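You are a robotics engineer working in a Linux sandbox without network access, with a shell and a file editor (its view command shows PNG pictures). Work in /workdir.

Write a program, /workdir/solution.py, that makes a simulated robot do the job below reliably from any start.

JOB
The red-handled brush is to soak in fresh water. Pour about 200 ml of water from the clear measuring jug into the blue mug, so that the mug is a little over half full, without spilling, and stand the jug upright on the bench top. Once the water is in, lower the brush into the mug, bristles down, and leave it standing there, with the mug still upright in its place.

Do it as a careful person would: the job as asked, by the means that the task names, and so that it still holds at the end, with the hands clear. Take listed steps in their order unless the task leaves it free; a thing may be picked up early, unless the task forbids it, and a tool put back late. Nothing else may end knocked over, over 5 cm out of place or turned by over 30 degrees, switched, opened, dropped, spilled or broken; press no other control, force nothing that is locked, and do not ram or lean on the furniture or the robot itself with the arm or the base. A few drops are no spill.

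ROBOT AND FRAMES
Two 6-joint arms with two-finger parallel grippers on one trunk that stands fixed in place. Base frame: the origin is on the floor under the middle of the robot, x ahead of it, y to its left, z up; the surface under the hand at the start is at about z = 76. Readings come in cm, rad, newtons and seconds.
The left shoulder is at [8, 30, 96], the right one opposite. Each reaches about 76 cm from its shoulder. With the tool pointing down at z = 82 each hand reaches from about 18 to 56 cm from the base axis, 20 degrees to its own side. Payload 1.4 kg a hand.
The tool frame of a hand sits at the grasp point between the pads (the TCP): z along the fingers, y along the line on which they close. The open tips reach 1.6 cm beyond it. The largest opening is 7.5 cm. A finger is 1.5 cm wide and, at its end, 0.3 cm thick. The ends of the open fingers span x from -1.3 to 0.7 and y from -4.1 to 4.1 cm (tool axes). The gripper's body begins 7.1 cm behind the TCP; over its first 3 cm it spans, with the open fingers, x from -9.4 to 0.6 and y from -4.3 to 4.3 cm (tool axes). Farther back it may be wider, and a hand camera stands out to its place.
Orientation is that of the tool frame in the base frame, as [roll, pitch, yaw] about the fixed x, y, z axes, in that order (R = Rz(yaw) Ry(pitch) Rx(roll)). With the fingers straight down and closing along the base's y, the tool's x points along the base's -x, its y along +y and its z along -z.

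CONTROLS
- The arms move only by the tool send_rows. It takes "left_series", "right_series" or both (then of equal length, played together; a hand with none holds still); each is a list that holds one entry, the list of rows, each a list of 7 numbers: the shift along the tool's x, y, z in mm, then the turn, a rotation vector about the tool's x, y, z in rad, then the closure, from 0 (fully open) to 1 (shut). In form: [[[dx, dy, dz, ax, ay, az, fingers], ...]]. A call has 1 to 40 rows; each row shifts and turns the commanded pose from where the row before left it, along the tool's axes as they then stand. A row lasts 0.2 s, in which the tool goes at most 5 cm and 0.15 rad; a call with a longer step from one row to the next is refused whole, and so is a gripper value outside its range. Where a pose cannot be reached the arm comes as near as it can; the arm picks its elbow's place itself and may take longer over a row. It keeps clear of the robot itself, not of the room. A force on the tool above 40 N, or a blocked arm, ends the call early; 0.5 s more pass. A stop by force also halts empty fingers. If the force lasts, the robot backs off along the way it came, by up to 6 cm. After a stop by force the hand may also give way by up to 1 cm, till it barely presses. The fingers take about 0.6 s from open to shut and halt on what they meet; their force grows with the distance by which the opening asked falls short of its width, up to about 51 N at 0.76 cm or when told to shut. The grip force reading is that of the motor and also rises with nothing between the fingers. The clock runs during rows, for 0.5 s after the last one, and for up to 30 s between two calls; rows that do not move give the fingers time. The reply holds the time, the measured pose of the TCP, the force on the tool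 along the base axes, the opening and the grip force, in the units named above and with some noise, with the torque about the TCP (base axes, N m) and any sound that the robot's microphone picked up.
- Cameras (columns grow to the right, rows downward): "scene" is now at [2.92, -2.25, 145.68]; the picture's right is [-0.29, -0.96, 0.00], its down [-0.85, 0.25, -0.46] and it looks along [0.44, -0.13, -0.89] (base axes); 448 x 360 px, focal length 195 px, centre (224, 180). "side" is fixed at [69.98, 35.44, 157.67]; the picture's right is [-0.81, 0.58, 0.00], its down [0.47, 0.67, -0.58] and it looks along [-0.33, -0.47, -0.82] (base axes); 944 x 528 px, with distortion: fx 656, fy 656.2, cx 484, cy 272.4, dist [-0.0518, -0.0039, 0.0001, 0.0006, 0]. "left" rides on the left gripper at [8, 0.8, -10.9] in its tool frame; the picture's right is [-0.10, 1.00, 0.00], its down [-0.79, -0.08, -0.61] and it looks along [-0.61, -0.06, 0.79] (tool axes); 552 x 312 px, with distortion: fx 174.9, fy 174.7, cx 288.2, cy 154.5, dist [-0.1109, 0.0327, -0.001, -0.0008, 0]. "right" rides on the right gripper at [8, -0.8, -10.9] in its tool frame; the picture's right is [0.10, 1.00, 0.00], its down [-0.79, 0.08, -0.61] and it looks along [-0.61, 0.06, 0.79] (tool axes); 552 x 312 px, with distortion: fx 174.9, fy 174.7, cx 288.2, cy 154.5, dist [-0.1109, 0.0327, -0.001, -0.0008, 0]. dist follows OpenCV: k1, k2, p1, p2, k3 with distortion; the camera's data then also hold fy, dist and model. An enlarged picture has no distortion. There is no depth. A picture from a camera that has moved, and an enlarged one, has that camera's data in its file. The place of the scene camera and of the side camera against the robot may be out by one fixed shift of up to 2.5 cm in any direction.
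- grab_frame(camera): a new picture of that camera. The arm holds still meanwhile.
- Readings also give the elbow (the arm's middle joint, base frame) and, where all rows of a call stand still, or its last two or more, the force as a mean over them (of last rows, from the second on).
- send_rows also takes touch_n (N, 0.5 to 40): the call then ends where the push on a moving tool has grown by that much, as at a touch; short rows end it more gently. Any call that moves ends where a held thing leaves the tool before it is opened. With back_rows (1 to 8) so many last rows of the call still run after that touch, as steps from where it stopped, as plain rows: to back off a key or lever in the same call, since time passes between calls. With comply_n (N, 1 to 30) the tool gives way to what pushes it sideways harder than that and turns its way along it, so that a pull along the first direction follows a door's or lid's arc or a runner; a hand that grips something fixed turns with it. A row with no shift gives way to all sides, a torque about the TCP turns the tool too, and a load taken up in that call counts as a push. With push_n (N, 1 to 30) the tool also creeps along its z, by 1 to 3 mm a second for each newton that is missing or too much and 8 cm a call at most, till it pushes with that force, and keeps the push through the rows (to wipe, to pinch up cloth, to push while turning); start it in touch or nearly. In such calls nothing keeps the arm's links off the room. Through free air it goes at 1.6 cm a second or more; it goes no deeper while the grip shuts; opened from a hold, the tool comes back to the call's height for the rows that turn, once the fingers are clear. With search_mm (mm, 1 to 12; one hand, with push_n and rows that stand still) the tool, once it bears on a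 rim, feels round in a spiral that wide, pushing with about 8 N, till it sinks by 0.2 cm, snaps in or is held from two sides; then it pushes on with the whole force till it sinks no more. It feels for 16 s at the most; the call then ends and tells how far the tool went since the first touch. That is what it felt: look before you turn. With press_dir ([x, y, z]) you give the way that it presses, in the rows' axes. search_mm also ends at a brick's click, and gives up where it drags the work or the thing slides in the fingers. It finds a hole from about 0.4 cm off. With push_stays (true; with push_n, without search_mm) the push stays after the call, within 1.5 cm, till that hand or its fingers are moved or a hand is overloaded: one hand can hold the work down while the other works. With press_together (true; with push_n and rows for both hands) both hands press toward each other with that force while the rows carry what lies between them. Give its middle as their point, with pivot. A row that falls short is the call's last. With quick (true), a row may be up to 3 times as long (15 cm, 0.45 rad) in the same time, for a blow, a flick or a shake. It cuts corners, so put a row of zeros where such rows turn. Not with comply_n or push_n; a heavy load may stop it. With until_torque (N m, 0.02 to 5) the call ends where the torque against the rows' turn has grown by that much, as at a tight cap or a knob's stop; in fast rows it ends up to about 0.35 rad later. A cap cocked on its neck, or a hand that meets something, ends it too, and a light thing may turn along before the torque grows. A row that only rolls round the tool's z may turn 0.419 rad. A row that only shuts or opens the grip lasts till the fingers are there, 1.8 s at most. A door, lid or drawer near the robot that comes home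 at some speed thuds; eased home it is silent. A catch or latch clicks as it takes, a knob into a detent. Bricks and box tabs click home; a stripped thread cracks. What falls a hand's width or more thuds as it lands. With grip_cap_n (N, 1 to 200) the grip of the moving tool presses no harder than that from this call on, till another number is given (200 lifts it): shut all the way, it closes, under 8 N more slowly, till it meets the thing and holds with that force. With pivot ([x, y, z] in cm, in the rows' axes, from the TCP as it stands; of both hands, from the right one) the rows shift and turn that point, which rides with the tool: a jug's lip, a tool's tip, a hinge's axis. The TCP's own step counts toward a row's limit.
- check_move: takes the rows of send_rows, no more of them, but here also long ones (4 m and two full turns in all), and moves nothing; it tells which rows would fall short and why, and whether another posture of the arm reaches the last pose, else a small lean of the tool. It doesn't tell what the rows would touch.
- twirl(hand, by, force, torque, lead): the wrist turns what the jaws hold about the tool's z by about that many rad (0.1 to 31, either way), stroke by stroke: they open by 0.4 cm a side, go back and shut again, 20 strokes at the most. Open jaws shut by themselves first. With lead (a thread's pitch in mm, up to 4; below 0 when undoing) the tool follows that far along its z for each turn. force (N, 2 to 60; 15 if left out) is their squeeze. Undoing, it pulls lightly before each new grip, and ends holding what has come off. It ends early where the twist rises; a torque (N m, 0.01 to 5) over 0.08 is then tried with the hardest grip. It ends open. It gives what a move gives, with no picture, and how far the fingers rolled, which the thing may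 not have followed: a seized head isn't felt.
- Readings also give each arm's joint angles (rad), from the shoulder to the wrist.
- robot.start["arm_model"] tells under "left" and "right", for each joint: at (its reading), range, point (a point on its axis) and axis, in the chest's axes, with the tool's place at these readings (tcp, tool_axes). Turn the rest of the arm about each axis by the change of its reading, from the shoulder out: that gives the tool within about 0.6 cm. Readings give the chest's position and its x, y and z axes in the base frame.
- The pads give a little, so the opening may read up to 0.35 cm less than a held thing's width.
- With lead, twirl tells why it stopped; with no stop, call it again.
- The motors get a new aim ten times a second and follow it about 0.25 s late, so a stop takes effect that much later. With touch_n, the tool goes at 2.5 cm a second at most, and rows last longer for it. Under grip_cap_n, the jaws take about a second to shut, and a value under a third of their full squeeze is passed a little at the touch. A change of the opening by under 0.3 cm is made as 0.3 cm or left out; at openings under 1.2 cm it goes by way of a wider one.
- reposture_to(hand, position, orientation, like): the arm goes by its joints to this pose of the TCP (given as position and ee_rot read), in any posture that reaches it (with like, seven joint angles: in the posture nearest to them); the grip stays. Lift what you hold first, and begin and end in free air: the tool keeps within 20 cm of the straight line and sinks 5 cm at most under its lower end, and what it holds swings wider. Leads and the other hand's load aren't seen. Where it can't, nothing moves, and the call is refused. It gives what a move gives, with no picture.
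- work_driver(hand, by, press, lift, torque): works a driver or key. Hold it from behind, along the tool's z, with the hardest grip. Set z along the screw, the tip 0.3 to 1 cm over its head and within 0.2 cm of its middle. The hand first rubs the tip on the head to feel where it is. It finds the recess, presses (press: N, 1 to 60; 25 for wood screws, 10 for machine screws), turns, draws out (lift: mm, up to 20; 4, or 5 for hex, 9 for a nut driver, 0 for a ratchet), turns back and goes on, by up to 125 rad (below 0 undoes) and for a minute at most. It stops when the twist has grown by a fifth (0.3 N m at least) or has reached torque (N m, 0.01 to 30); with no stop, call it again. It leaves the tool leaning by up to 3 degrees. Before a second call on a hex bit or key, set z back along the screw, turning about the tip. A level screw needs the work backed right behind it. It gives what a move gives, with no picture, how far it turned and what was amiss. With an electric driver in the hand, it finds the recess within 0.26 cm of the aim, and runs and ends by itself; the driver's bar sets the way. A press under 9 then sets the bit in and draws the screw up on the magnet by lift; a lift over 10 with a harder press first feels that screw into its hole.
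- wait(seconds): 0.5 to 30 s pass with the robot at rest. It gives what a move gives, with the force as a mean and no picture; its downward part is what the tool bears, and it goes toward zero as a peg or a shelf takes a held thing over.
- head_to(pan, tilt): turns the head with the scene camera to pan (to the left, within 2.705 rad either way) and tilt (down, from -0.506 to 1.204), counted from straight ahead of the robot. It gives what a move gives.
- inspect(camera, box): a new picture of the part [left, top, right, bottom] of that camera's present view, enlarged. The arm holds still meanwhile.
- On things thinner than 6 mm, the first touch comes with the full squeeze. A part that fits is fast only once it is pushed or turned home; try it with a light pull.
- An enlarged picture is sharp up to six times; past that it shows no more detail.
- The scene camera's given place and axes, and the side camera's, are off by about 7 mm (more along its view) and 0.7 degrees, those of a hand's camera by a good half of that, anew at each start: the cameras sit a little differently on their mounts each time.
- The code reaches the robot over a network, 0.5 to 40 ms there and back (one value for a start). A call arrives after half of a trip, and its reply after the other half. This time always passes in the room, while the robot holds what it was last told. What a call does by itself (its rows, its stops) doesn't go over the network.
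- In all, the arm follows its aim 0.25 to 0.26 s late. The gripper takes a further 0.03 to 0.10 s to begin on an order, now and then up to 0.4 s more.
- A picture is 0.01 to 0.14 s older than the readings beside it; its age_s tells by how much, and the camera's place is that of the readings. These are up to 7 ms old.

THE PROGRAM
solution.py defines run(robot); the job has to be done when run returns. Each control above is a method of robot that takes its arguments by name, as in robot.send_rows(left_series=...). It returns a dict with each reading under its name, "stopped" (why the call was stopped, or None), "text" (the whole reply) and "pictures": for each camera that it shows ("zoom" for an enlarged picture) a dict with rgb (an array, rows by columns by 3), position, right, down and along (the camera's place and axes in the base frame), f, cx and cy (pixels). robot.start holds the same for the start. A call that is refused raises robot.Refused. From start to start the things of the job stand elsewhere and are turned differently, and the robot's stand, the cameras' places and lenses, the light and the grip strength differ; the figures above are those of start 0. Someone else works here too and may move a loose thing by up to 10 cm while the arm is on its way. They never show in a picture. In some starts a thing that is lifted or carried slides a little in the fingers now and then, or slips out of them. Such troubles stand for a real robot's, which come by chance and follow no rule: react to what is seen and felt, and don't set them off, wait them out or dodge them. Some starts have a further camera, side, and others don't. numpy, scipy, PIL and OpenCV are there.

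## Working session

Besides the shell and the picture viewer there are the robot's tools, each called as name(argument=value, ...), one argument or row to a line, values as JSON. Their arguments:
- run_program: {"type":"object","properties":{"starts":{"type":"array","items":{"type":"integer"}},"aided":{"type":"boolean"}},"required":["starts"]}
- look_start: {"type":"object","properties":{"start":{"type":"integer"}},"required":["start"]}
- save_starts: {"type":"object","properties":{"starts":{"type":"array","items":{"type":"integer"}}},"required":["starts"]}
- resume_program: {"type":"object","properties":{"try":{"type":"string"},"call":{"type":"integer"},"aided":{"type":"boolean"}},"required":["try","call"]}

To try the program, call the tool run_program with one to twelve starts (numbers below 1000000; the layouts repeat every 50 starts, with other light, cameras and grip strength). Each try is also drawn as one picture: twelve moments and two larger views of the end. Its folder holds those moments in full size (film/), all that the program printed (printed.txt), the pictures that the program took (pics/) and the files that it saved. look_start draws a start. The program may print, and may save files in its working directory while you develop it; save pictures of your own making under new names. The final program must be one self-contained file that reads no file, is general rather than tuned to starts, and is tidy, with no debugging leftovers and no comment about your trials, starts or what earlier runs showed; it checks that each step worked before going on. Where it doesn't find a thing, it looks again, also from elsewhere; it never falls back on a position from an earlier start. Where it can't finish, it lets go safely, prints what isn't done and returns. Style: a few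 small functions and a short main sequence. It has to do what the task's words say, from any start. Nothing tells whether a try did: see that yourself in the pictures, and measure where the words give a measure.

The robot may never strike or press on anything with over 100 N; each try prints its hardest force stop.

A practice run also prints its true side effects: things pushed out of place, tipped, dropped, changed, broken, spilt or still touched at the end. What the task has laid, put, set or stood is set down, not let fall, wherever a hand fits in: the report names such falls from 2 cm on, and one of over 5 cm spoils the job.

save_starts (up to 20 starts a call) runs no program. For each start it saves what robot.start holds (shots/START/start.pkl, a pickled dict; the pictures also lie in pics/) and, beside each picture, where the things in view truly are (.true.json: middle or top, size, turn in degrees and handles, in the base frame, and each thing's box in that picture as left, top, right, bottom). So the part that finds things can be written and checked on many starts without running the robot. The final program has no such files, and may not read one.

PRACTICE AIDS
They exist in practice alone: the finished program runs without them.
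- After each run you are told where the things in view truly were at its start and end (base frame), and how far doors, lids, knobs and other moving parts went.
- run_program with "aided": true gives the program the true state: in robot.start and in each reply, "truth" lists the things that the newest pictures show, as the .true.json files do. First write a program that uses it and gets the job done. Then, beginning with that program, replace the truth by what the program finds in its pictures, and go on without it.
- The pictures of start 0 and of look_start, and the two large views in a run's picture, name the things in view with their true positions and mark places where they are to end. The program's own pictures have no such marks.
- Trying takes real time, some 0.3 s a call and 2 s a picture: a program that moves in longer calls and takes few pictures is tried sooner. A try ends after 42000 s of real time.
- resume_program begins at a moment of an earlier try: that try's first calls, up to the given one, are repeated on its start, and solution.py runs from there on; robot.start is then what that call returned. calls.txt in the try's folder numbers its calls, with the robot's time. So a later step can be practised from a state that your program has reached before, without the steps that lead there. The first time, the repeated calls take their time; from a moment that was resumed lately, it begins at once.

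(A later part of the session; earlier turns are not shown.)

```bash
cd /workdir; cat dev/a_geom.py dev/b_arm.py dev/c_see.py
```

```text
"""Pour 200 ml of water from the jug into the mug, then stand the brush in the mug.

Lengths are in cm and angles in rad; poses are 4 x 4 matrices in the base frame.
Frames of the things: the jug's and the mug's lie in the middle of the base with x toward
the handle; the brush's lies in its middle with x toward the bristles and z across its flat.
"""
from collections import namedtuple
from contextlib import contextmanager, suppress
from itertools import accumulate

import cv2
import numpy as np
from numpy import cos, radians as rad, sin
from numpy.linalg import inv, norm
from scipy.optimize import least_squares
from scipy.spatial.transform import Rotation

X, Y, Z = np.eye(3)
BENCH = 76.0
WALL = -49.0
WANTED_ML = 200
MUG_HEIGHT, MUG_BORE, MUG_FLOOR = 9.5, 3.5, 0.6
JUG_HEIGHT, JUG_SECTION = 14.5, 82.0
JUG_LIP = np.array([-7.0, 0, JUG_HEIGHT])
BRUSH_END, BRUSH_KILOS = 11.0, 0.07


class Trouble(Exception):
    """A step did not work."""


# ---------------------------------------------------------------- geometry

def xyz(x, y, z):
    return np.stack(np.broadcast_arrays(x, y, z), -1).astype(float)


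def pose(position=(0, 0, 0), turn=(0, 0, 0)):
    """Pose from a position and a rotation vector; either may be a stack."""
    position, turn = np.broadcast_arrays(np.asarray(position, float), np.asarray(turn, float))
    result = np.zeros(turn.shape[:-1] + (4, 4))
    result[..., :3, :3] = Rotation.from_rotvec(turn.reshape(-1, 3).copy()).as_matrix().reshape(turn.shape + (3,))
    result[..., :3, 3], result[..., 3, 3] = position, 1
    return result


def about(axis, angle):
    return pose(turn=np.multiply.outer(angle, axis))


def tool(position, heading, pitch, roll=0.0):
    """Tool pose; at pitch 0 the fingers point down, at pi/2 level toward the heading."""
    return pose(position) @ about(Z, heading) @ about(Y, np.pi - pitch) @ about(Z, roll)


def place(frame):
    return frame[..., :3, 3]


def carry(frame, points):
    """Points given in a frame (or in each of a stack of frames), in the base frame."""
    points = np.asarray(points, float)
    origin = place(frame) if points.ndim == 1 else place(frame)[..., None, :]
    return points @ frame[..., :3, :3].swapaxes(-1, -2) + origin


def unit(vectors):
    return vectors / norm(vectors, axis=-1, keepdims=True)


def bearing(vector):
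    return np.arctan2(vector[..., 1], vector[..., 0])


def wrap(angle):
    return (angle + np.pi) % (2 * np.pi) - np.pi


def turn_between(a, b):
    return Rotation.from_matrix(b[:3, :3] @ a[:3, :3].T).as_rotvec()


def blend(a, b, shares):
    """Poses on the straight way from a to b."""
    result = about(turn_between(a, b), shares) @ a
    result[:, :3, 3] = place(a) + np.outer(shares, place(b) - place(a))
    return result


def ring(radius, height, count=48, span=np.pi, middle=0.0):
    angles = middle + np.linspace(-span, span, count)
    return xyz(radius * cos(angles), radius * sin(angles), height)


def grid(*axes):
    return [values.ravel() for values in np.meshgrid(*axes, indexing="ij")]


# ---------------------------------------------------------------- the arms

UPPER_ARM, FOREARM, WRIST_LINK, ELBOW_KINK = 26.4, 25.23, 7.38, 0.24
WRIST = np.array([-4.35, 0, -16.66])
JOINT_LOW = np.array([-2.0, -1.52, 0.42, -1.52, -1.52, -2.04])
JOINT_HIGH = np.array([2.0, 2.04, 3.04, 1.52, 1.52, 2.04])
STIFFNESS = np.array([80, 80, 80, 10, 10, 10.0])
FRICTION = np.array([0.003, 0.009, 0.007, 0.007, 0.005, 0.004])
LOAD_FRICTION = np.array([0, 0.15, 0.16, 0, 0, 0])
DROOP = np.array([0.7, 0, -1.0])  # about how far a loaded hand hangs from where the motors read it
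WIDEST, MOST_LEAD = 7.5, 5.5


def hand_balls(opening):
    """Balls (x, y, z, radius) that about fill the hand, in the tool's frame."""
    half = opening / 2
    side = np.array([[0, half + 0.2, 1, 0.5], [-0.5, half, -3, 0.9], [-4, half, -3, 0.9], [0, half - 0.3, -7.5, 1.3],
                     [-4.5, half - 0.3, -7.5, 1.3], [-8.5, half - 0.3, -7.5, 1.3], [-2, 2, -9, 2.8], [-6.7, 2, -9, 2.8]])
    return np.vstack([side, side * [1, -1, 1, 1], [[8, 0, -10.9, 1.8], [-4.4, 0, -13, 4], [*WRIST, 5]]])


def eased(rows):
    share = np.linspace(0, 1, int(np.ceil(1.5 * max(rows, 1))) + 1)[1:]
    return share * share * (3 - 2 * share)


def rows_needed(poses, step, turn):
    return sum(max(norm(place(b) - place(a)) / step, norm(turn_between(a, b)) / turn) for a, b in zip(poses, poses[1:]))


class Arm:
    """One arm. Its joints are soft, so the command leads the goal by what the load and friction take."""

    def __init__(self, robot, name):
        self.robot, self.name, self.side = robot, name, 1 if name == "left" else -1
        self.base = np.array([6.0, 30 * self.side, 96])
        self.read(robot.start)
        self.goal = self.sent = self.pose
        self.closure, self.grip, self.trail = 0.0, None, []
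        self.kilos, self.load_point, self.bias = 0.0, np.zeros(3), np.zeros(6)

    def read(self, reply):
        self.pose = pose(reply[self.name + "_position"], Rotation.from_euler("xyz", reply[self.name + "_ee_rot"]).as_rotvec())
        self.width, self.angles = reply[self.name + "_gripper_width"], reply[self.name + "_joint angles"]

    def joints(self, poses):
        wrist = carry(poses, WRIST) - self.base
        swing = bearing(wrist)
        ahead = (about(Z, -swing) @ poses)[..., :3, 2]
        pitch = wrap(np.arctan2(ahead[..., 0], ahead[..., 2]) - 2) + 2
        yaw = np.arcsin(np.clip(ahead[..., 1], -1, 1))
        roll = bearing((about(X, yaw) @ about(Y, -pitch) @ about(Z, -swing) @ poses)[..., :3, 0])
        out, up = norm(wrist[..., :2], axis=-1) - 2 - WRIST_LINK * sin(pitch), wrist[..., 2] - WRIST_LINK * cos(pitch)
        bend = np.arccos(np.clip((out ** 2 + up ** 2 - UPPER_ARM ** 2 - FOREARM ** 2) / (2 * UPPER_ARM * FOREARM), -1, 1))
        shoulder = np.arctan2(out, up) - np.arctan2(FOREARM * sin(bend), UPPER_ARM + FOREARM * cos(bend))
        return np.stack([swing, shoulder, bend + ELBOW_KINK, pitch - shoulder - bend - ELBOW_KINK, yaw, roll], -1)

    def links(self, joints):
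        """Frames of the shoulder, the elbow, the forearm's end, the wrist and the tool."""
        swing, shoulder, elbow, pitch, yaw, roll = np.moveaxis(joints, -1, 0)
        return list(accumulate([
            pose(self.base) @ about(Z, swing) @ pose(2 * X), about(Y, shoulder) @ pose(UPPER_ARM * Z),
            about(Y, elbow - ELBOW_KINK) @ pose(FOREARM * Z), about(Y, pitch + ELBOW_KINK) @ pose(WRIST_LINK * Z),
            about(X, -yaw) @ about(Z, roll) @ pose(-WRIST)], np.matmul))

    def tool_at(self, joints):
        return self.links(joints)[-1]

    def balls(self):
        """Balls (x, y, z, radius) that about fill the arm as it stands."""
        corners = [place(link) for link in self.links(self.joints(self.pose))[:-1]]
        limbs = np.vstack([np.linspace(a, b, 7) for a, b in zip(corners, corners[1:])])
        hand = hand_balls(self.width)
        return np.vstack([np.c_[limbs, np.full(len(limbs), 4.6)], np.c_[carry(self.pose, hand[:, :3]), hand[:, 3] + 0.5]])

    def slack(self, poses):
        """How far the nearest joint is from its end."""
        joints = self.joints(poses)
        return np.minimum(joints - JOINT_LOW, JOINT_HIGH - joints).min(-1)

    def order(self, control, command, **arguments):
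        """Run a control that ends at this command."""
        try:
            reply = control(**arguments)
        except self.robot.Refused as refusal:
            self.goal = self.pose
            raise Trouble(f"the {self.name} arm refused a move: {refusal}") from refusal
        self.read(reply)
        self.sent = command
        joints = self.joints(self.pose)
        reached = self.tool_at(joints + 0.8 * self.sag(joints, self.kilos * (self.width > 0.1)))
        if reply["stopped"] or ("out of reach" in reply["text"] and rows_needed([reached, command], 3.0, 0.15) > 1):
            self.goal, self.sent = self.pose, reached
            raise Trouble(f"the {self.name} arm stopped short: {reply['stopped'] or 'out of reach'}")

    def send(self, commands):
        way = [self.sent]
        for command in commands:
            count = int(rows_needed([way[-1], command], 4.5, 0.14)) + 1
            way.extend(blend(way[-1], command, np.arange(1, count + 1) / count))
        for first in range(0, len(way) - 1, 40):
            part = np.array(way[first:first + 41])
            rows = [np.r_[10 * place(step), turn_between(np.eye(4), step), self.closure].tolist() for step in inv(part[:-1]) @ part[1:]]
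            self.order(self.robot.send_rows, part[-1], **{self.name + "_series": [rows]})

    def step_to(self, command):
        self.order(self.robot.reposture_to, command, hand=self.name, position=place(command).tolist(), like=self.angles,
                   orientation=Rotation.from_matrix(command[:3, :3]).as_euler("xyz").tolist())

    def sag(self, joints, kilos):
        """By how much the joints give way under the load."""
        heights = carry(self.tool_at(joints[..., None, :] + 1e-4 * np.eye(7, 6)), self.load_point)[..., 2]
        return 0.0981 * np.asarray(kilos)[..., None] * (heights[..., :6] - heights[..., 6:]) / 1e-4 / STIFFNESS

    def follow(self, goals, kilos=None):
        """Go through these poses, one a row, while the load changes to so many kilos.

        Rows that end far short of their command count as blocked, so where the load takes
        a long lead, the last part of the way is made in single steps.
        """
        if len(goals) > 36:
            self.follow(goals[:len(goals) // 2])
            return self.follow(goals[len(goals) // 2:], kilos)
        weights = np.linspace(self.kilos, self.kilos if kilos is None else kilos, len(goals) + 1)[1:]
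        joints = self.joints(np.asarray(goals))
        sag = self.sag(joints, weights)
        start = self.joints(self.goal if len(goals) > 1 else self.pose)
        ways = list(accumulate(np.diff(joints, axis=0, prepend=[start]), lambda way, step: np.clip(way + step / 0.003, -1, 1), initial=0))[1:]
        commands = self.tool_at(np.clip(joints + sag + self.bias + (FRICTION + LOAD_FRICTION * abs(sag)) * ways, JOINT_LOW, JOINT_HIGH))
        smooth = 1 + np.flatnonzero(norm(place(commands) - place(np.asarray(goals)), axis=1) < MOST_LEAD).max(initial=-1)
        self.goal, self.kilos = goals[-1], weights[-1]
        self.trail.extend(goals)
        if smooth:
            self.send([*commands[:smooth], commands[smooth - 1]])
        for command in commands[smooth:]:
            self.step_to(command)

    def move(self, goal, step=1.5, turn=0.06):
        self.follow(blend(self.goal, goal, eased(rows_needed([self.goal, goal], step, turn))))

    def shift(self, by, step=1.5):
        self.move(pose(by) @ self.goal, step)

    def swing(self, goal):
        """Go by the joints, for long ways through free air."""
        start, end = self.joints(self.goal), self.joints(goal)
        rows = rows_needed(self.tool_at(np.linspace(start, end, 12)), 3.0, 0.12)
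        self.follow(self.tool_at(start + np.outer(eased(rows), end - start)))

    def trim(self):
        """Take out what the tool still lacks of its goal."""
        self.bias += np.clip(self.joints(self.goal) - self.joints(self.pose), -0.06, 0.06)
        self.follow([self.goal])

    def retrace(self):
        """Go back to where the trail began, leaving out its loops."""
        way, index = [self.goal], len(self.trail)
        while index > 0:
            index = np.argmin([max(rows_needed([passed, way[-1]], 1.2, 0.06), 1) for passed in self.trail[:index]])
            way.append(self.trail[index])
        self.follow(way)

    def open_to(self, width):
        self.closure = 1 - width / WIDEST
        self.send([self.sent])

    def rise(self, height):
        if place(self.goal)[2] < height:
            self.swing(pose((height - place(self.goal)[2]) * Z) @ self.goal)

    def park(self, height=97):
        self.rise(height)
        self.bias[:] = 0
        self.swing(tool([32, 35 * self.side, 105], -0.75 * self.side, 0.92))
        self.step_to(self.goal)

    def release(self, height=97):
        """Open, back out the way that the grip came in, and park."""
        self.kilos = 0.0
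        if self.grip is not None:
            self.open_to(self.grip.opening)
            self.move(self.goal @ inv(self.grip.hold) @ pose(self.grip.back) @ self.grip.hold)
            self.grip = None
        self.park(height)


# ---------------------------------------------------------------- pictures

def ramp(values, low, high):
    return np.clip((values - low) / (high - low), 0, 1).astype(np.float32)


class View:
    """An enlarged picture with its camera, and maps of the colours that matter."""

    def __init__(self, picture, offset, target, balls=()):
        self.picture, self.eye = picture, np.asarray(picture["position"]) + offset
        ray = target - self.eye
        self.scale, self.axes = picture["f"] / norm(ray), unit(np.array([np.cross(ray, Z), np.cross(np.cross(ray, Z), ray), ray]))
        self.rgb = rgb = cv2.GaussianBlur(picture["rgb"].astype(np.float32), (0, 0), 1.0) + 4
        warm = np.log(rgb[..., 0] / rgb[..., 2])
        wood = np.percentile(warm, 65)
        light = rgb.max(2) / np.median(rgb.max(2)[abs(warm - wood) < 0.1])
        self.grey = grey = 1 - warm / wood
        lines = self.ridges(grey, 0.6)
        self.maps = {
            "blue": ramp(grey, 1.3, 1.6),
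            "cool": ramp(grey, 0.3, 0.7),
            "red": ramp(np.log(rgb[..., 0] / rgb[..., 1]), 0.65, 0.95) * ramp(light, 0.45, 0.65),
            "dark": np.maximum(ramp(grey, 0.2, 0.4) * ramp(light, 0.62, 0.45), ramp(light, 0.28, 0.16)) * ramp(grey, 1.8, 1.4),
            "wet": ramp(grey, 0.15, 0.35) * ramp(grey, 1.1, 0.9) * ramp(light, 0.4, 0.55),
            "green": ramp(np.log(rgb[..., 1] / rgb.max(2, where=[True, False, True], initial=0)), 0.05, 0.2),
            "rim": ramp(lines, 0.02, 0.14) * ramp(cv2.dilate(lines, self.disc(0.5)), 0.5, 0.3),
            "wall": ramp(grey - lines, 0.03, 0.18),
            "strip": ramp(self.ridges(grey, 3.0), 0.04, 0.2),
            "glaze": ramp(self.ridges(np.log(rgb.min(2)), 0.7), 0.05, 0.4),
        }
        self.clear = np.ones_like(grey)
        for ball in balls:
            depth = (ball[:3] - self.eye) @ picture["along"]
            if depth > 2 * ball[3]:
                cv2.circle(self.clear, np.int32(self.project(ball[:3])), int(picture["f"] * ball[3] / depth), 0, -1)

    def disc(self, width):
        return cv2.getStructuringElement(cv2.MORPH_ELLIPSE, (2 * max(2, round(width * self.scale / 2)) + 1,) * 2)

    def ridges(self, image, width):
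        return cv2.morphologyEx(image, cv2.MORPH_TOPHAT, self.disc(width))

    def project(self, points):
        camera, rays = self.picture, points - self.eye
        depth = rays @ camera["along"] / camera["f"]
        return camera["cx"] + rays @ camera["right"] / depth, camera["cy"] + rays @ camera["down"] / depth

    def sample(self, image, points):
        u, v = (np.float32(c).reshape(-1, c.shape[-1]) for c in self.project(points))
        return cv2.remap(image, u, v, cv2.INTER_LINEAR).reshape(points.shape[:-1])

    def shown(self, model, frame):
        """The model's points that no arm hides, each with its weight, and the share of the model that they are."""
        parts = [(colour, points[self.sample(self.clear, carry(frame, points)) > 0.5], weight / len(points))
                 for colour, points, weight in model]
        share = sum(len(points) * max(weight, 0) for _, points, weight in parts)
        return [(colour, points, weight / max(share, 0.1)) for colour, points, weight in parts if len(points)], share

    def score(self, parts, poses, blur):
        """How well the points fall on their colours, for each pose."""
        return sum((weight * self.sample(cv2.GaussianBlur(self.maps[colour], (0, 0), blur * self.scale),
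                                         carry(poses, points)).sum(-1) for colour, points, weight in parts), np.zeros(len(poses)))

    def fit(self, model, guess, shifts, turns=(0, 0, 0), caution=0.0, axes=(X, Y, Z)):
        """The best pose within these shifts (along the axes) and turns (own axes) of the guess, and its score."""
        parts, _ = self.shown(model, guess)
        random, limit = np.random.default_rng(0), np.r_[shifts, turns] + 1e-6
        changes = random.uniform(-1, 1, (20000, 6)) * limit
        for blur in np.geomspace(np.clip(max(shifts) / 8, 0.3, 0.8), 0.05, 16):
            poses = pose(changes[:, :3] @ axes) @ guess @ pose(turn=changes[:, 3:])
            scores = self.score(parts, poses, blur)
            best = np.argsort(caution * ((changes / limit) ** 2).sum(1) - scores)[:40]
            parents = changes[random.choice(best, (3, 500))]
            jitter = random.normal(size=(500, 6)) * np.minimum(blur * np.repeat([0.6, 0.1], 3), limit / 4)
            children = parents[0] + jitter + random.uniform(0, 0.8, (500, 1)) * (parents[1] - parents[2])
            changes = np.vstack([changes[best], np.clip(children, -limit, limit)])
        return poses[best[0]], scores[best[0]]
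```

```bash
cd /workdir; cat dev/d_things.py dev/e_handle.py
```

```text
# ---------------------------------------------------------------- the things

def jug_rim():
    spout = np.exp(-(np.linspace(-np.pi, np.pi, 90) / 0.26) ** 2)
    return ring(5.95 + 1.1 * spout, JUG_HEIGHT, 90, middle=np.pi)


def jug_handle():
    x, z = [6.5, 7.4, 8.3, 9.1, 9.5, 9.5, 9.5, 9.4, 9.3], [13.4, 13.5, 13.3, 12.7, 11.5, 10, 8, 6, 4]
    return np.vstack([xyz(x, y, z) for y in (-0.55, 0, 0.55)])


def brush_handle(margin):
    x = np.linspace(-10, 1, 12)
    half = np.interp(x, [-10, -7.5, -5, -3, -1, 1], [1.15, 1.5, 1.25, 1.05, 1.5, 2.2]) + margin
    return np.vstack([xyz(x, half, 0), xyz(x, -half, 0), xyz(-BRUSH_END - margin, np.linspace(-0.4, 0.4, 4), 0)])


def bristles(margin):
    x, half = np.linspace(6.5, 10.5, 6), 2.7 + margin
    return np.vstack([xyz(x, half, 0), xyz(x, -half, 0), xyz(BRUSH_END + 0.3 + margin, np.linspace(-2, 2, 6), 0)])


def brush_looks(inside, outside):
    return [("red", brush_handle(inside), 0.6), ("red", brush_handle(outside), -0.6),
            ("dark", bristles(inside), 0.4), ("dark", bristles(outside), -0.4)]


def mug_outline(margin, arc):
    """The mug's sides and the arc of its rim round this bearing, for a camera that looks along x."""
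    half, z = 3.9 + margin, np.linspace(4, 9, 7)
    return np.vstack([xyz(-0.3, half, z), xyz(-0.3, -half, z), ring(3.9, MUG_HEIGHT - 0.1 + margin, 14, 1.0, arc)])


# rough, fine: lists of (colour, points, weight); top: height of the fine points; size: of a close look;
# posts: upright cylinders (x, y, top, radius) that enclose the thing
Thing = namedtuple("Thing", "name rough fine least_score rest top size posts")
MUG_SIDE = [(colour, mug_outline(-0.25 * sign, arc), 0.5 * sign) for colour, arc in (("blue", np.pi), ("cool", 0)) for sign in (1, -1)]
BRUSH = Thing("brush", brush_looks(-0.9, 2.0), brush_looks(-0.35, 0.45), 0.5, BENCH + 0.85, 0.0, 30,
              np.array([[-9.5, 0, 1, 1.6], [-5, 0, 1, 1.6], [0, 0, 1, 2.3], [4.5, 0, 1, 2.8], [9, 0, 1, 3.0]]))
JUG = Thing("jug", [("wet", np.vstack([ring(2, 3, 8), ring(4, 3, 16)]), 1.0), ("wet", ring(9, 1, 24, 2.0, np.pi), -1.0)],
            [("rim", jug_rim(), 1.0), ("strip", jug_handle(), 0.2)], 0.35, BENCH, JUG_HEIGHT, 30,
            np.array([[0, 0, JUG_HEIGHT, 6], [-5.5, 0, JUG_HEIGHT, 1.5], [8.5, 0, JUG_HEIGHT, 1.7]]))
MUG = Thing("mug", [("blue", ring(3.5, 3, 7, 1.0, np.pi), 1.0), ("blue", ring(3.5, 7.5, 7, 1.0, np.pi), 1.0),
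                    ("blue", ring(2, MUG_HEIGHT, 8), -1.0), ("blue", ring(6, 0, 7, 1.0, np.pi), -0.5)],
            [("glaze", ring(3.68, MUG_HEIGHT), 1.0)], 0.35, BENCH, MUG_HEIGHT, 22,
            np.array([[0, 0, MUG_HEIGHT, 3.9], [5.8, 0, MUG_HEIGHT - 0.8, 2.0]]))


def posts(thing, frame):
    """The thing's enclosing cylinders where it stands."""
    return np.column_stack([carry(frame, thing.posts[:, :3]), thing.posts[:, 3]])


def tape_posts(view):
    """Small cylinders that cover the green tape."""
    points = xyz(*grid(np.arange(30, 85, 1.5), np.arange(-50, 40, 1.5)), BENCH + 1.8)
    points = points[view.sample(view.maps["green"], points) > 0.6]
    return np.c_[points, np.ones(len(points))]


def clearance(points, radii, obstacles):
    """Least gap between balls and upright cylinders."""
    apart = points[..., None, :] - obstacles[:, :3]
    gaps = np.maximum(norm(apart[..., :2], axis=-1) - obstacles[:, 3], apart[..., 2]).min(-1)
    return (gaps - radii).min(-1)


# ---------------------------------------------------------------- finding them

FINGERTIP = np.array([0, 0, 1.35])
WORK_MIDDLE = np.array([54.0, -4, 80])


class Eyes:
    """The head camera, and the hands' cameras for a second view."""

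    def __init__(self, robot, arms):
        self.robot, self.arms, self.offset = robot, arms, np.zeros(3)
        self.aim(0.0)

    def aim(self, pan):
        self.pan = pan
        self.robot.head_to(pan=pan, tilt=0.9)
        self.wide = self.robot.grab_frame(camera="scene")["pictures"]["scene"]

    def zoom(self, camera, wide, target, size):
        """An enlarged picture about so many cm high, round the target."""
        height, width = wide["rgb"].shape[:2]
        ray = target - wide["position"]
        scale = wide["f"] / (ray @ wide["along"])
        half = scale * size / 2 * np.array([width / height, 1])
        middle = np.clip([wide["cx"] + scale * ray @ wide["right"], wide["cy"] + scale * ray @ wide["down"]], half, [width, height] - half)
        box = [round(float(edge)) for edge in np.r_[middle - half, middle + half]]
        return self.robot.inspect(camera=camera, box=box)["pictures"]["zoom"]

    def look(self, target, size):
        picture = self.zoom("scene", self.wide, target - self.offset, size)
        return View(picture, self.offset, target, np.vstack([arm.balls() for arm in self.arms]))

    def look_across(self, arm, mug):
        """The mug as the other, parked hand sees it; the mug itself tells how that camera is aimed."""
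        camera, target = next(other.name for other in self.arms if other is not arm), carry(mug, 12 * Z)
        picture = self.zoom(camera, self.robot.grab_frame(camera=camera)["pictures"][camera], target, 28)
        view = View(picture, 0, target)
        seen, score = view.fit(MUG_SIDE, pose(place(mug), bearing(target - view.eye) * Z), [7, 7, 0], axes=view.axes)
        return View(picture, place(mug) - place(seen), target, arm.balls()) if score > 0.25 else None

    def calibrate(self):
        """Find where the camera really is, from where it sees both hands' fingertips."""
        before = self.look(WORK_MIDDLE, 70)
        for arm in self.arms:
            arm.closure = 1.0
            arm.swing(tool([46, 14 * arm.side, 102], -arm.side * rad(65), rad(70)))
            arm.trim()
        view = self.look(WORK_MIDDLE, 70)
        tips = np.array([carry(arm.pose, FINGERTIP) for arm in self.arms])
        seen = np.array([fingertip_pixel(view, before, arm.pose) for arm in self.arms])
        for arm in self.arms:
            arm.park()
        self.offset = least_squares(lambda offset: np.r_[
            (np.transpose(view.project(tips - offset)) - seen).ravel() / view.scale / 0.3, offset / 2.5], np.zeros(3)).x

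    def check(self, thing, frame, shift=2.5, turn=0.25):
        """Look closely at where the thing should stand; its exact pose, or None if it is not there."""
        self.close = view = self.look(carry(frame, 0.6 * thing.top * Z), thing.size)
        frame, _ = view.fit(thing.fine, frame, [shift, shift, 0], [0, 0, turn * (thing is not MUG)])
        frame, score = view.fit(thing.fine, frame, [1.5, 1, 1.5 * (thing is not BRUSH)], [0, 0, 0.2 * (thing is not MUG)])
        ray = carry(frame, thing.top * Z) - view.eye
        frame = pose(ray * (thing.rest - place(frame)[2]) / ray[2]) @ frame
        if score < thing.least_score:
            return None
        return turned_mug(view, frame) if thing is MUG else frame

    def confirm(self, thing, frame):
        """Make sure that the thing still stands there, as far as the arms leave it in view."""
        view = self.look(carry(frame, 0.6 * thing.top * Z), thing.size)
        _, score = view.fit(thing.fine, frame, [0.4, 0.4, 0], [0, 0, 0.04])
        if view.shown(thing.fine, frame)[1] > 0.25 and score < 0.3 * thing.least_score:
            raise Trouble(f"the {thing.name} is no longer where it was")

    def find(self, thing):
        """Search the bench for the thing, if need be with the head turned elsewhere."""
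        for pan in (self.pan, -0.45, 0.45, 0.0):
            if pan != self.pan:
                self.aim(pan)
            middle = pose([WORK_MIDDLE[0], WORK_MIDDLE[1] + 40 * pan, thing.rest])
            self.bench = view = self.look(place(middle), 70)
            rough, _ = view.fit(thing.rough, middle, [28, 38, 0], [0, 0, np.pi * (thing is BRUSH)])
            frame = self.check(thing, rough, 3.5, np.pi if thing is JUG else 0.25)
            if frame is not None:
                return frame
        raise Trouble(f"the {thing.name} is not to be seen standing on the bench")


def fingertip_pixel(view, before, hand):
    """The farthest point of the dark shape that a shut hand has brought into the picture."""
    hidden = (view.rgb[..., 0] < 0.72 * before.rgb[..., 0]).astype(np.uint8)
    labels = cv2.connectedComponents(cv2.morphologyEx(hidden, cv2.MORPH_OPEN, np.ones((3, 3))))[1]
    tip, grasp, root = np.transpose(view.project(carry(hand, [FINGERTIP, [0, 0, 0], [-2, 0, -5]])))
    pixels, labels = np.argwhere(labels)[:, ::-1], labels[labels > 0]
    hand_label = np.bincount(labels[norm(pixels - root, axis=1) < 5 * view.scale], minlength=1).argmax()
    pixels = pixels[(labels == hand_label) & (norm(pixels - tip, axis=1) < 7 * view.scale)]
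    if len(pixels) < 50:
        raise Trouble("a hand is not to be seen")
    ahead = (tip - grasp) / norm(tip - grasp)
    reach = pixels @ ahead
    end = pixels[reach > reach.max() - 2.5].mean(0)
    return end + ahead * (reach.max() - end @ ahead)


def turned_mug(view, frame):
    """The mug's pose with x toward its handle; a handle that adds nothing to the outline faces the camera."""
    body = np.transpose(view.project(carry(frame, np.vstack([ring(4.2, 0), ring(4.2, MUG_HEIGHT)]))))
    beside = cv2.fillConvexPoly(view.maps["blue"].copy(), cv2.convexHull(np.int32(body)), 0)
    turns = np.linspace(-np.pi, np.pi, 72, endpoint=False)
    frames = pose(place(frame)) @ about(Z, turns)
    handle = carry(frames, xyz([5, 6.3, 7.1, 7.1, 6.3], 0, [8.1, 7.6, 6.2, 4.6, 3.1]))
    shown = view.sample(cv2.GaussianBlur(beside, (0, 0), 0.3 * view.scale), handle).mean(-1)
    return frames[np.argmax(shown + 0.05 * cos(turns - bearing(view.eye - place(frame))))]


def jug_level(view, jug):
    """Height of the water in the standing jug, from the far edge of its surface."""
    levels = np.arange(2, 13, 0.05)
    away = bearing(place(jug) - view.eye)
    arcs = [np.array([ring(4.8 + 0.065 * level + out, level, 25, 1.0, away) for level in levels]) + place(jug)
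            for out in (-0.25, 0.25)]
    inside, outside = (view.sample(view.grey, arc) for arc in arcs)
    return levels[np.argmax(np.median(inside - outside, axis=1))]


def mug_content(eyes, mug):
    """Millilitres in the mug, from the water line on its far wall; 0 while that is out of sight."""
    view = eyes.look(carry(mug, 7 * Z), MUG.size)
    levels = np.arange(1.5, 7.7, 0.05)
    wall = np.array([ring(MUG_BORE - 0.05, level, 25, 0.9, bearing(place(mug) - view.eye)) for level in levels]) + place(mug)
    rays = view.eye - wall
    mouth = wall + rays * (BENCH + MUG_HEIGHT - wall[..., 2:]) / rays[..., 2:] - place(mug)
    shown = (norm(mouth[..., :2], axis=-1) < MUG_BORE - 0.2) & (view.sample(view.clear, wall) > 0.5)
    colour = view.sample(view.grey, wall)
    steps = (colour[:-12] - colour[12:]) * (shown[:-12] & shown[12:])
    edges = levels[6:-6][steps.argmax(0)][steps.max(0) > 0.08]
    line = edges[abs(edges - np.median(edges)) < 0.6] if len(edges) else []
    return (np.mean(line) - MUG_FLOOR) * np.pi * MUG_BORE ** 2 if len(line) >= 9 else 0.0


# ---------------------------------------------------------------- taking hold and setting down

# hold: the tool in the thing's frame; back: the shift in that frame from which the hand comes in;
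# widths: what the opening may read once the thing is held; cost: how much less the grip is liked
Grip = namedtuple("Grip", "hold back opening widths cost")
ENOUGH, PLENTY = 0.08, 0.3
LIFT, TRAVEL = 2.5, 99.0
ROUNDS = 14


def handle_grip(hand, slope):
    """On the bar of the jug's handle from the side, one finger through the loop; hand -1 is the right one."""
    hold = tool([9.5, 0, 10.3 - 6 * slope], -hand * np.pi / 2, np.pi / 2 - slope) @ pose(0.7 * Z)
    return Grip(hold, -6.0 * hold[:3, 2], 4.0, (0.7, 1.6), 0.5 * (rad(15) - slope))


def rim_grip(angle, way, pitch):
    """A pinch on the jug's wall from above."""
    wall = about(Z, angle) @ pose([5.72, 0, JUG_HEIGHT - 1.9]) @ about(Y, 0.07)
    hold = wall @ tool([0, way * (pitch - rad(30)) / rad(15), 0], way * np.pi / 2, pitch)
    return Grip(hold, 7 * Z, 6.0, (0.12, 1.4), 0.5 * abs(pitch - rad(25)))


def brush_grip(along, heading, pitch, lean):
    """Across the brush from above; at heading pi the hand's camera is toward the bristles."""
    opening, widths = (5.6, (1.4, 3.6)) if along < 0 else (WIDEST, (4.2, 5.8))
    hold = about(X, lean) @ tool([along, 0, 0.95 + abs(lean)], heading, pitch)
    return Grip(hold, carry(about(X, lean), 7 * Z), opening, widths, 0.3 * abs(pitch + 0.1) + 0.02 * abs(along + 6) + 2 * abs(lean))


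POUR_GRIPS = [handle_grip(-1, rad(slope)) for slope in (15, 5)]
JUG_GRIPS = POUR_GRIPS + [handle_grip(1, rad(15))] + [
    rim_grip(*case) for case in zip(*grid(rad(np.r_[-135:-44:15, 45:136:15]), [-1, 1], rad([12, 25, 38, 50])))]
DIP_GRIPS = [brush_grip(*case) for case in zip(*grid([-7.5, -6, -3.5], [np.pi], rad([-30, -20, -10, 0]), [0]))]
BRUSH_GRIPS = [brush_grip(*case) for case in zip(*grid([-6, -3.5, 3.4], [0, np.pi], rad([-20, 0, 15, 30, 42]), [-0.22, 0, 0.22]))]


def ease(arm, hands, opening, obstacles):
    """How freely the arm takes these tool poses: the joints' slack, or the hand's clearance in dm if less."""
    balls = hand_balls(opening)
    points = carry(hands, balls[:, :3])
    room = np.minimum(clearance(points, balls[:, 3], obstacles), (points[..., 1] - balls[:, 3]).min(-1) - WALL)
    return np.minimum(arm.slack(hands), room / 10)


def way_in(frame, grip):
    """Tool poses on the way to a grip: above, near and holding."""
    near = frame @ pose(grip.back) @ grip.hold
    return pose(np.multiply.outer(np.maximum(TRAVEL - 12 * near[..., 2, 2] ** 2 - near[..., 2, 3], 0), Z)) @ near, near, frame @ grip.hold


def grip_ease(arm, frame, grip, obstacles):
    return np.min([ease(arm, hand, grip.opening, obstacles) for hand in way_in(frame, grip)], axis=0)


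def slide(frame, shift, turn, shares):
    """Poses of a lifted thing that is shifted and turned about the upright."""
    return pose(place(frame) + LIFT * Z + np.multiply.outer(shares, shift), np.multiply.outer(shares * turn, Z)) @ pose(-place(frame)) @ frame


def slide_ease(arm, thing, frames, grip, obstacles):
    """How freely the thing goes through these poses; it may start out close to something."""
    gaps = clearance(carry(frames, thing.posts[:, :3] * [1, 1, 0]), thing.posts[:, 3], obstacles)
    room = PLENTY if gaps.min() > min(2.0, gaps[0] - 0.2) else -1
    return min(room, ease(arm, frames @ grip.hold, 3.0, obstacles).min())


def take(arm, eyes, thing, frame, grip, kilos):
    """Grip the thing and lift it a little."""
    above, near, hold = way_in(frame, grip)
    arm.closure = 1 - grip.opening / WIDEST
    arm.swing(above)
    arm.move(near)
    arm.trim()
    eyes.confirm(thing, frame)
    arm.grip = grip
    arm.move(frame @ pose(0.45 * grip.back) @ grip.hold, step=1.0)
    arm.trim()
    eyes.confirm(thing, frame)
    arm.move(hold, step=0.7)
    arm.open_to(0)
    check_hold(arm, thing)
    arm.load_point, arm.trail = carry(inv(grip.hold), 0.3 * thing.top * Z), [pose(LIFT * Z) @ hold]
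    arm.follow(blend(hold, arm.trail[0], eased(5)), kilos)
    arm.trim()
    check_hold(arm, thing)


def check_hold(arm, thing):
    if not arm.grip.widths[0] < arm.width < arm.grip.widths[1]:
        raise Trouble(f"the {thing.name} does not sit in the fingers as it should")


def set_down(arm):
    """Lower the lifted thing till the bench takes its weight, then let go."""
    arm.trim()
    arm.shift(-LIFT * Z, step=0.5)
    arm.bias *= 0.5
    arm.follow([arm.goal] * 6, kilos=0.0)
    arm.release()


def put_back(arm):
    """Return what the hand holds to where it was taken, and clear the hand away."""
    if arm.kilos > 0 and arm.width > 0.1:
        arm.retrace()
        set_down(arm)
    else:
        arm.release()


@contextmanager
def recovery(arms):
    """If a step fails, set down what the hands hold and clear them away for a new look."""
    try:
        yield
    except Trouble as trouble:
        print(f"Step failed: {trouble}.")
        for arm in arms:
            for _ in range(4):
                with suppress(Trouble):
                    put_back(arm)
                    break


def free_spots(view, thing, frames):
    """Whether the bench is bare under the thing at each of these poses."""
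    clutter = np.max([view.maps[colour] for colour in ("blue", "green") + ("red", "dark") * (thing is JUG)], axis=0)
    clutter = cv2.morphologyEx(clutter, cv2.MORPH_OPEN, np.ones((3, 3)))
    outline = np.vstack([ring(share * radius + 1, 0, 16) + [x, y, 0] for x, y, _, radius in thing.posts for share in (0.4, 1)])
    return view.sample(clutter, carry(frames, outline)).max(-1) < 0.5


def plan_shift(arms, thing, frame, grips, obstacles, view, merit):
    """The arm, grip, shift and turn that bring the thing to the bare spot of the highest merit."""
    x, y, turns = grid(np.arange(44, 61, 4), np.arange(-30, 23, 4), rad(np.arange(-240, 241, 12)))
    shifts = xyz(x, y, thing.rest) - place(frame)
    targets = pose(place(frame) + shifts, np.outer(turns, Z)) @ pose(-place(frame)) @ frame
    worth = merit(targets) - 0.01 * norm(shifts, axis=1) - 0.03 * abs(turns)
    apart = clearance(carry(targets, thing.posts[:, :3] * [1, 1, 0]), thing.posts[:, 3], obstacles) > 3
    chosen = np.flatnonzero(free_spots(view, thing, targets) & apart)
    chosen = chosen[np.argsort(-worth[chosen])][:900]
    options = []
    for arm in arms:
        for grip in grips:
            at_start = grip_ease(arm, frame, grip, obstacles)
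            if at_start > 0.3 * ENOUGH:
                at_end = np.minimum(arm.slack(targets[chosen] @ grip.hold), PLENTY)
                value = worth[chosen] + 3 * min(at_start, PLENTY) + 2 * at_end - grip.cost
                options += [(value[i], arm, grip, chosen[i]) for i in np.flatnonzero(at_end > ENOUGH)]
    for _, arm, grip, i in sorted(options, key=lambda option: -option[0])[:3000]:
        way = slide(frame, shifts[i], turns[i], np.linspace(0, 1, 13))
        if slide_ease(arm, thing, way, grip, obstacles) > 0 and grip_ease(arm, targets[i], grip, obstacles) > ENOUGH:
            return arm, grip, shifts[i], turns[i]
    raise Trouble(f"the {thing.name} is out of reach")


def carry_level(arm, frame, shift, turn):
    """Carry a lifted thing low over the bench."""
    arm.follow(slide(frame, shift, turn, eased(max(norm(shift) / 1.3, abs(turn) / 0.09))) @ arm.grip.hold)


def shift_thing(arms, eyes, thing, frame, grips, obstacles, merit, kilos):
    """Move the thing to where it is easier to take."""
    arm, grip, shift, turn = plan_shift(arms, thing, frame, grips, obstacles, eyes.bench, merit)
    take(arm, eyes, thing, frame, grip, kilos)
    carry_level(arm, frame, shift, turn)
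    set_down(arm)
```

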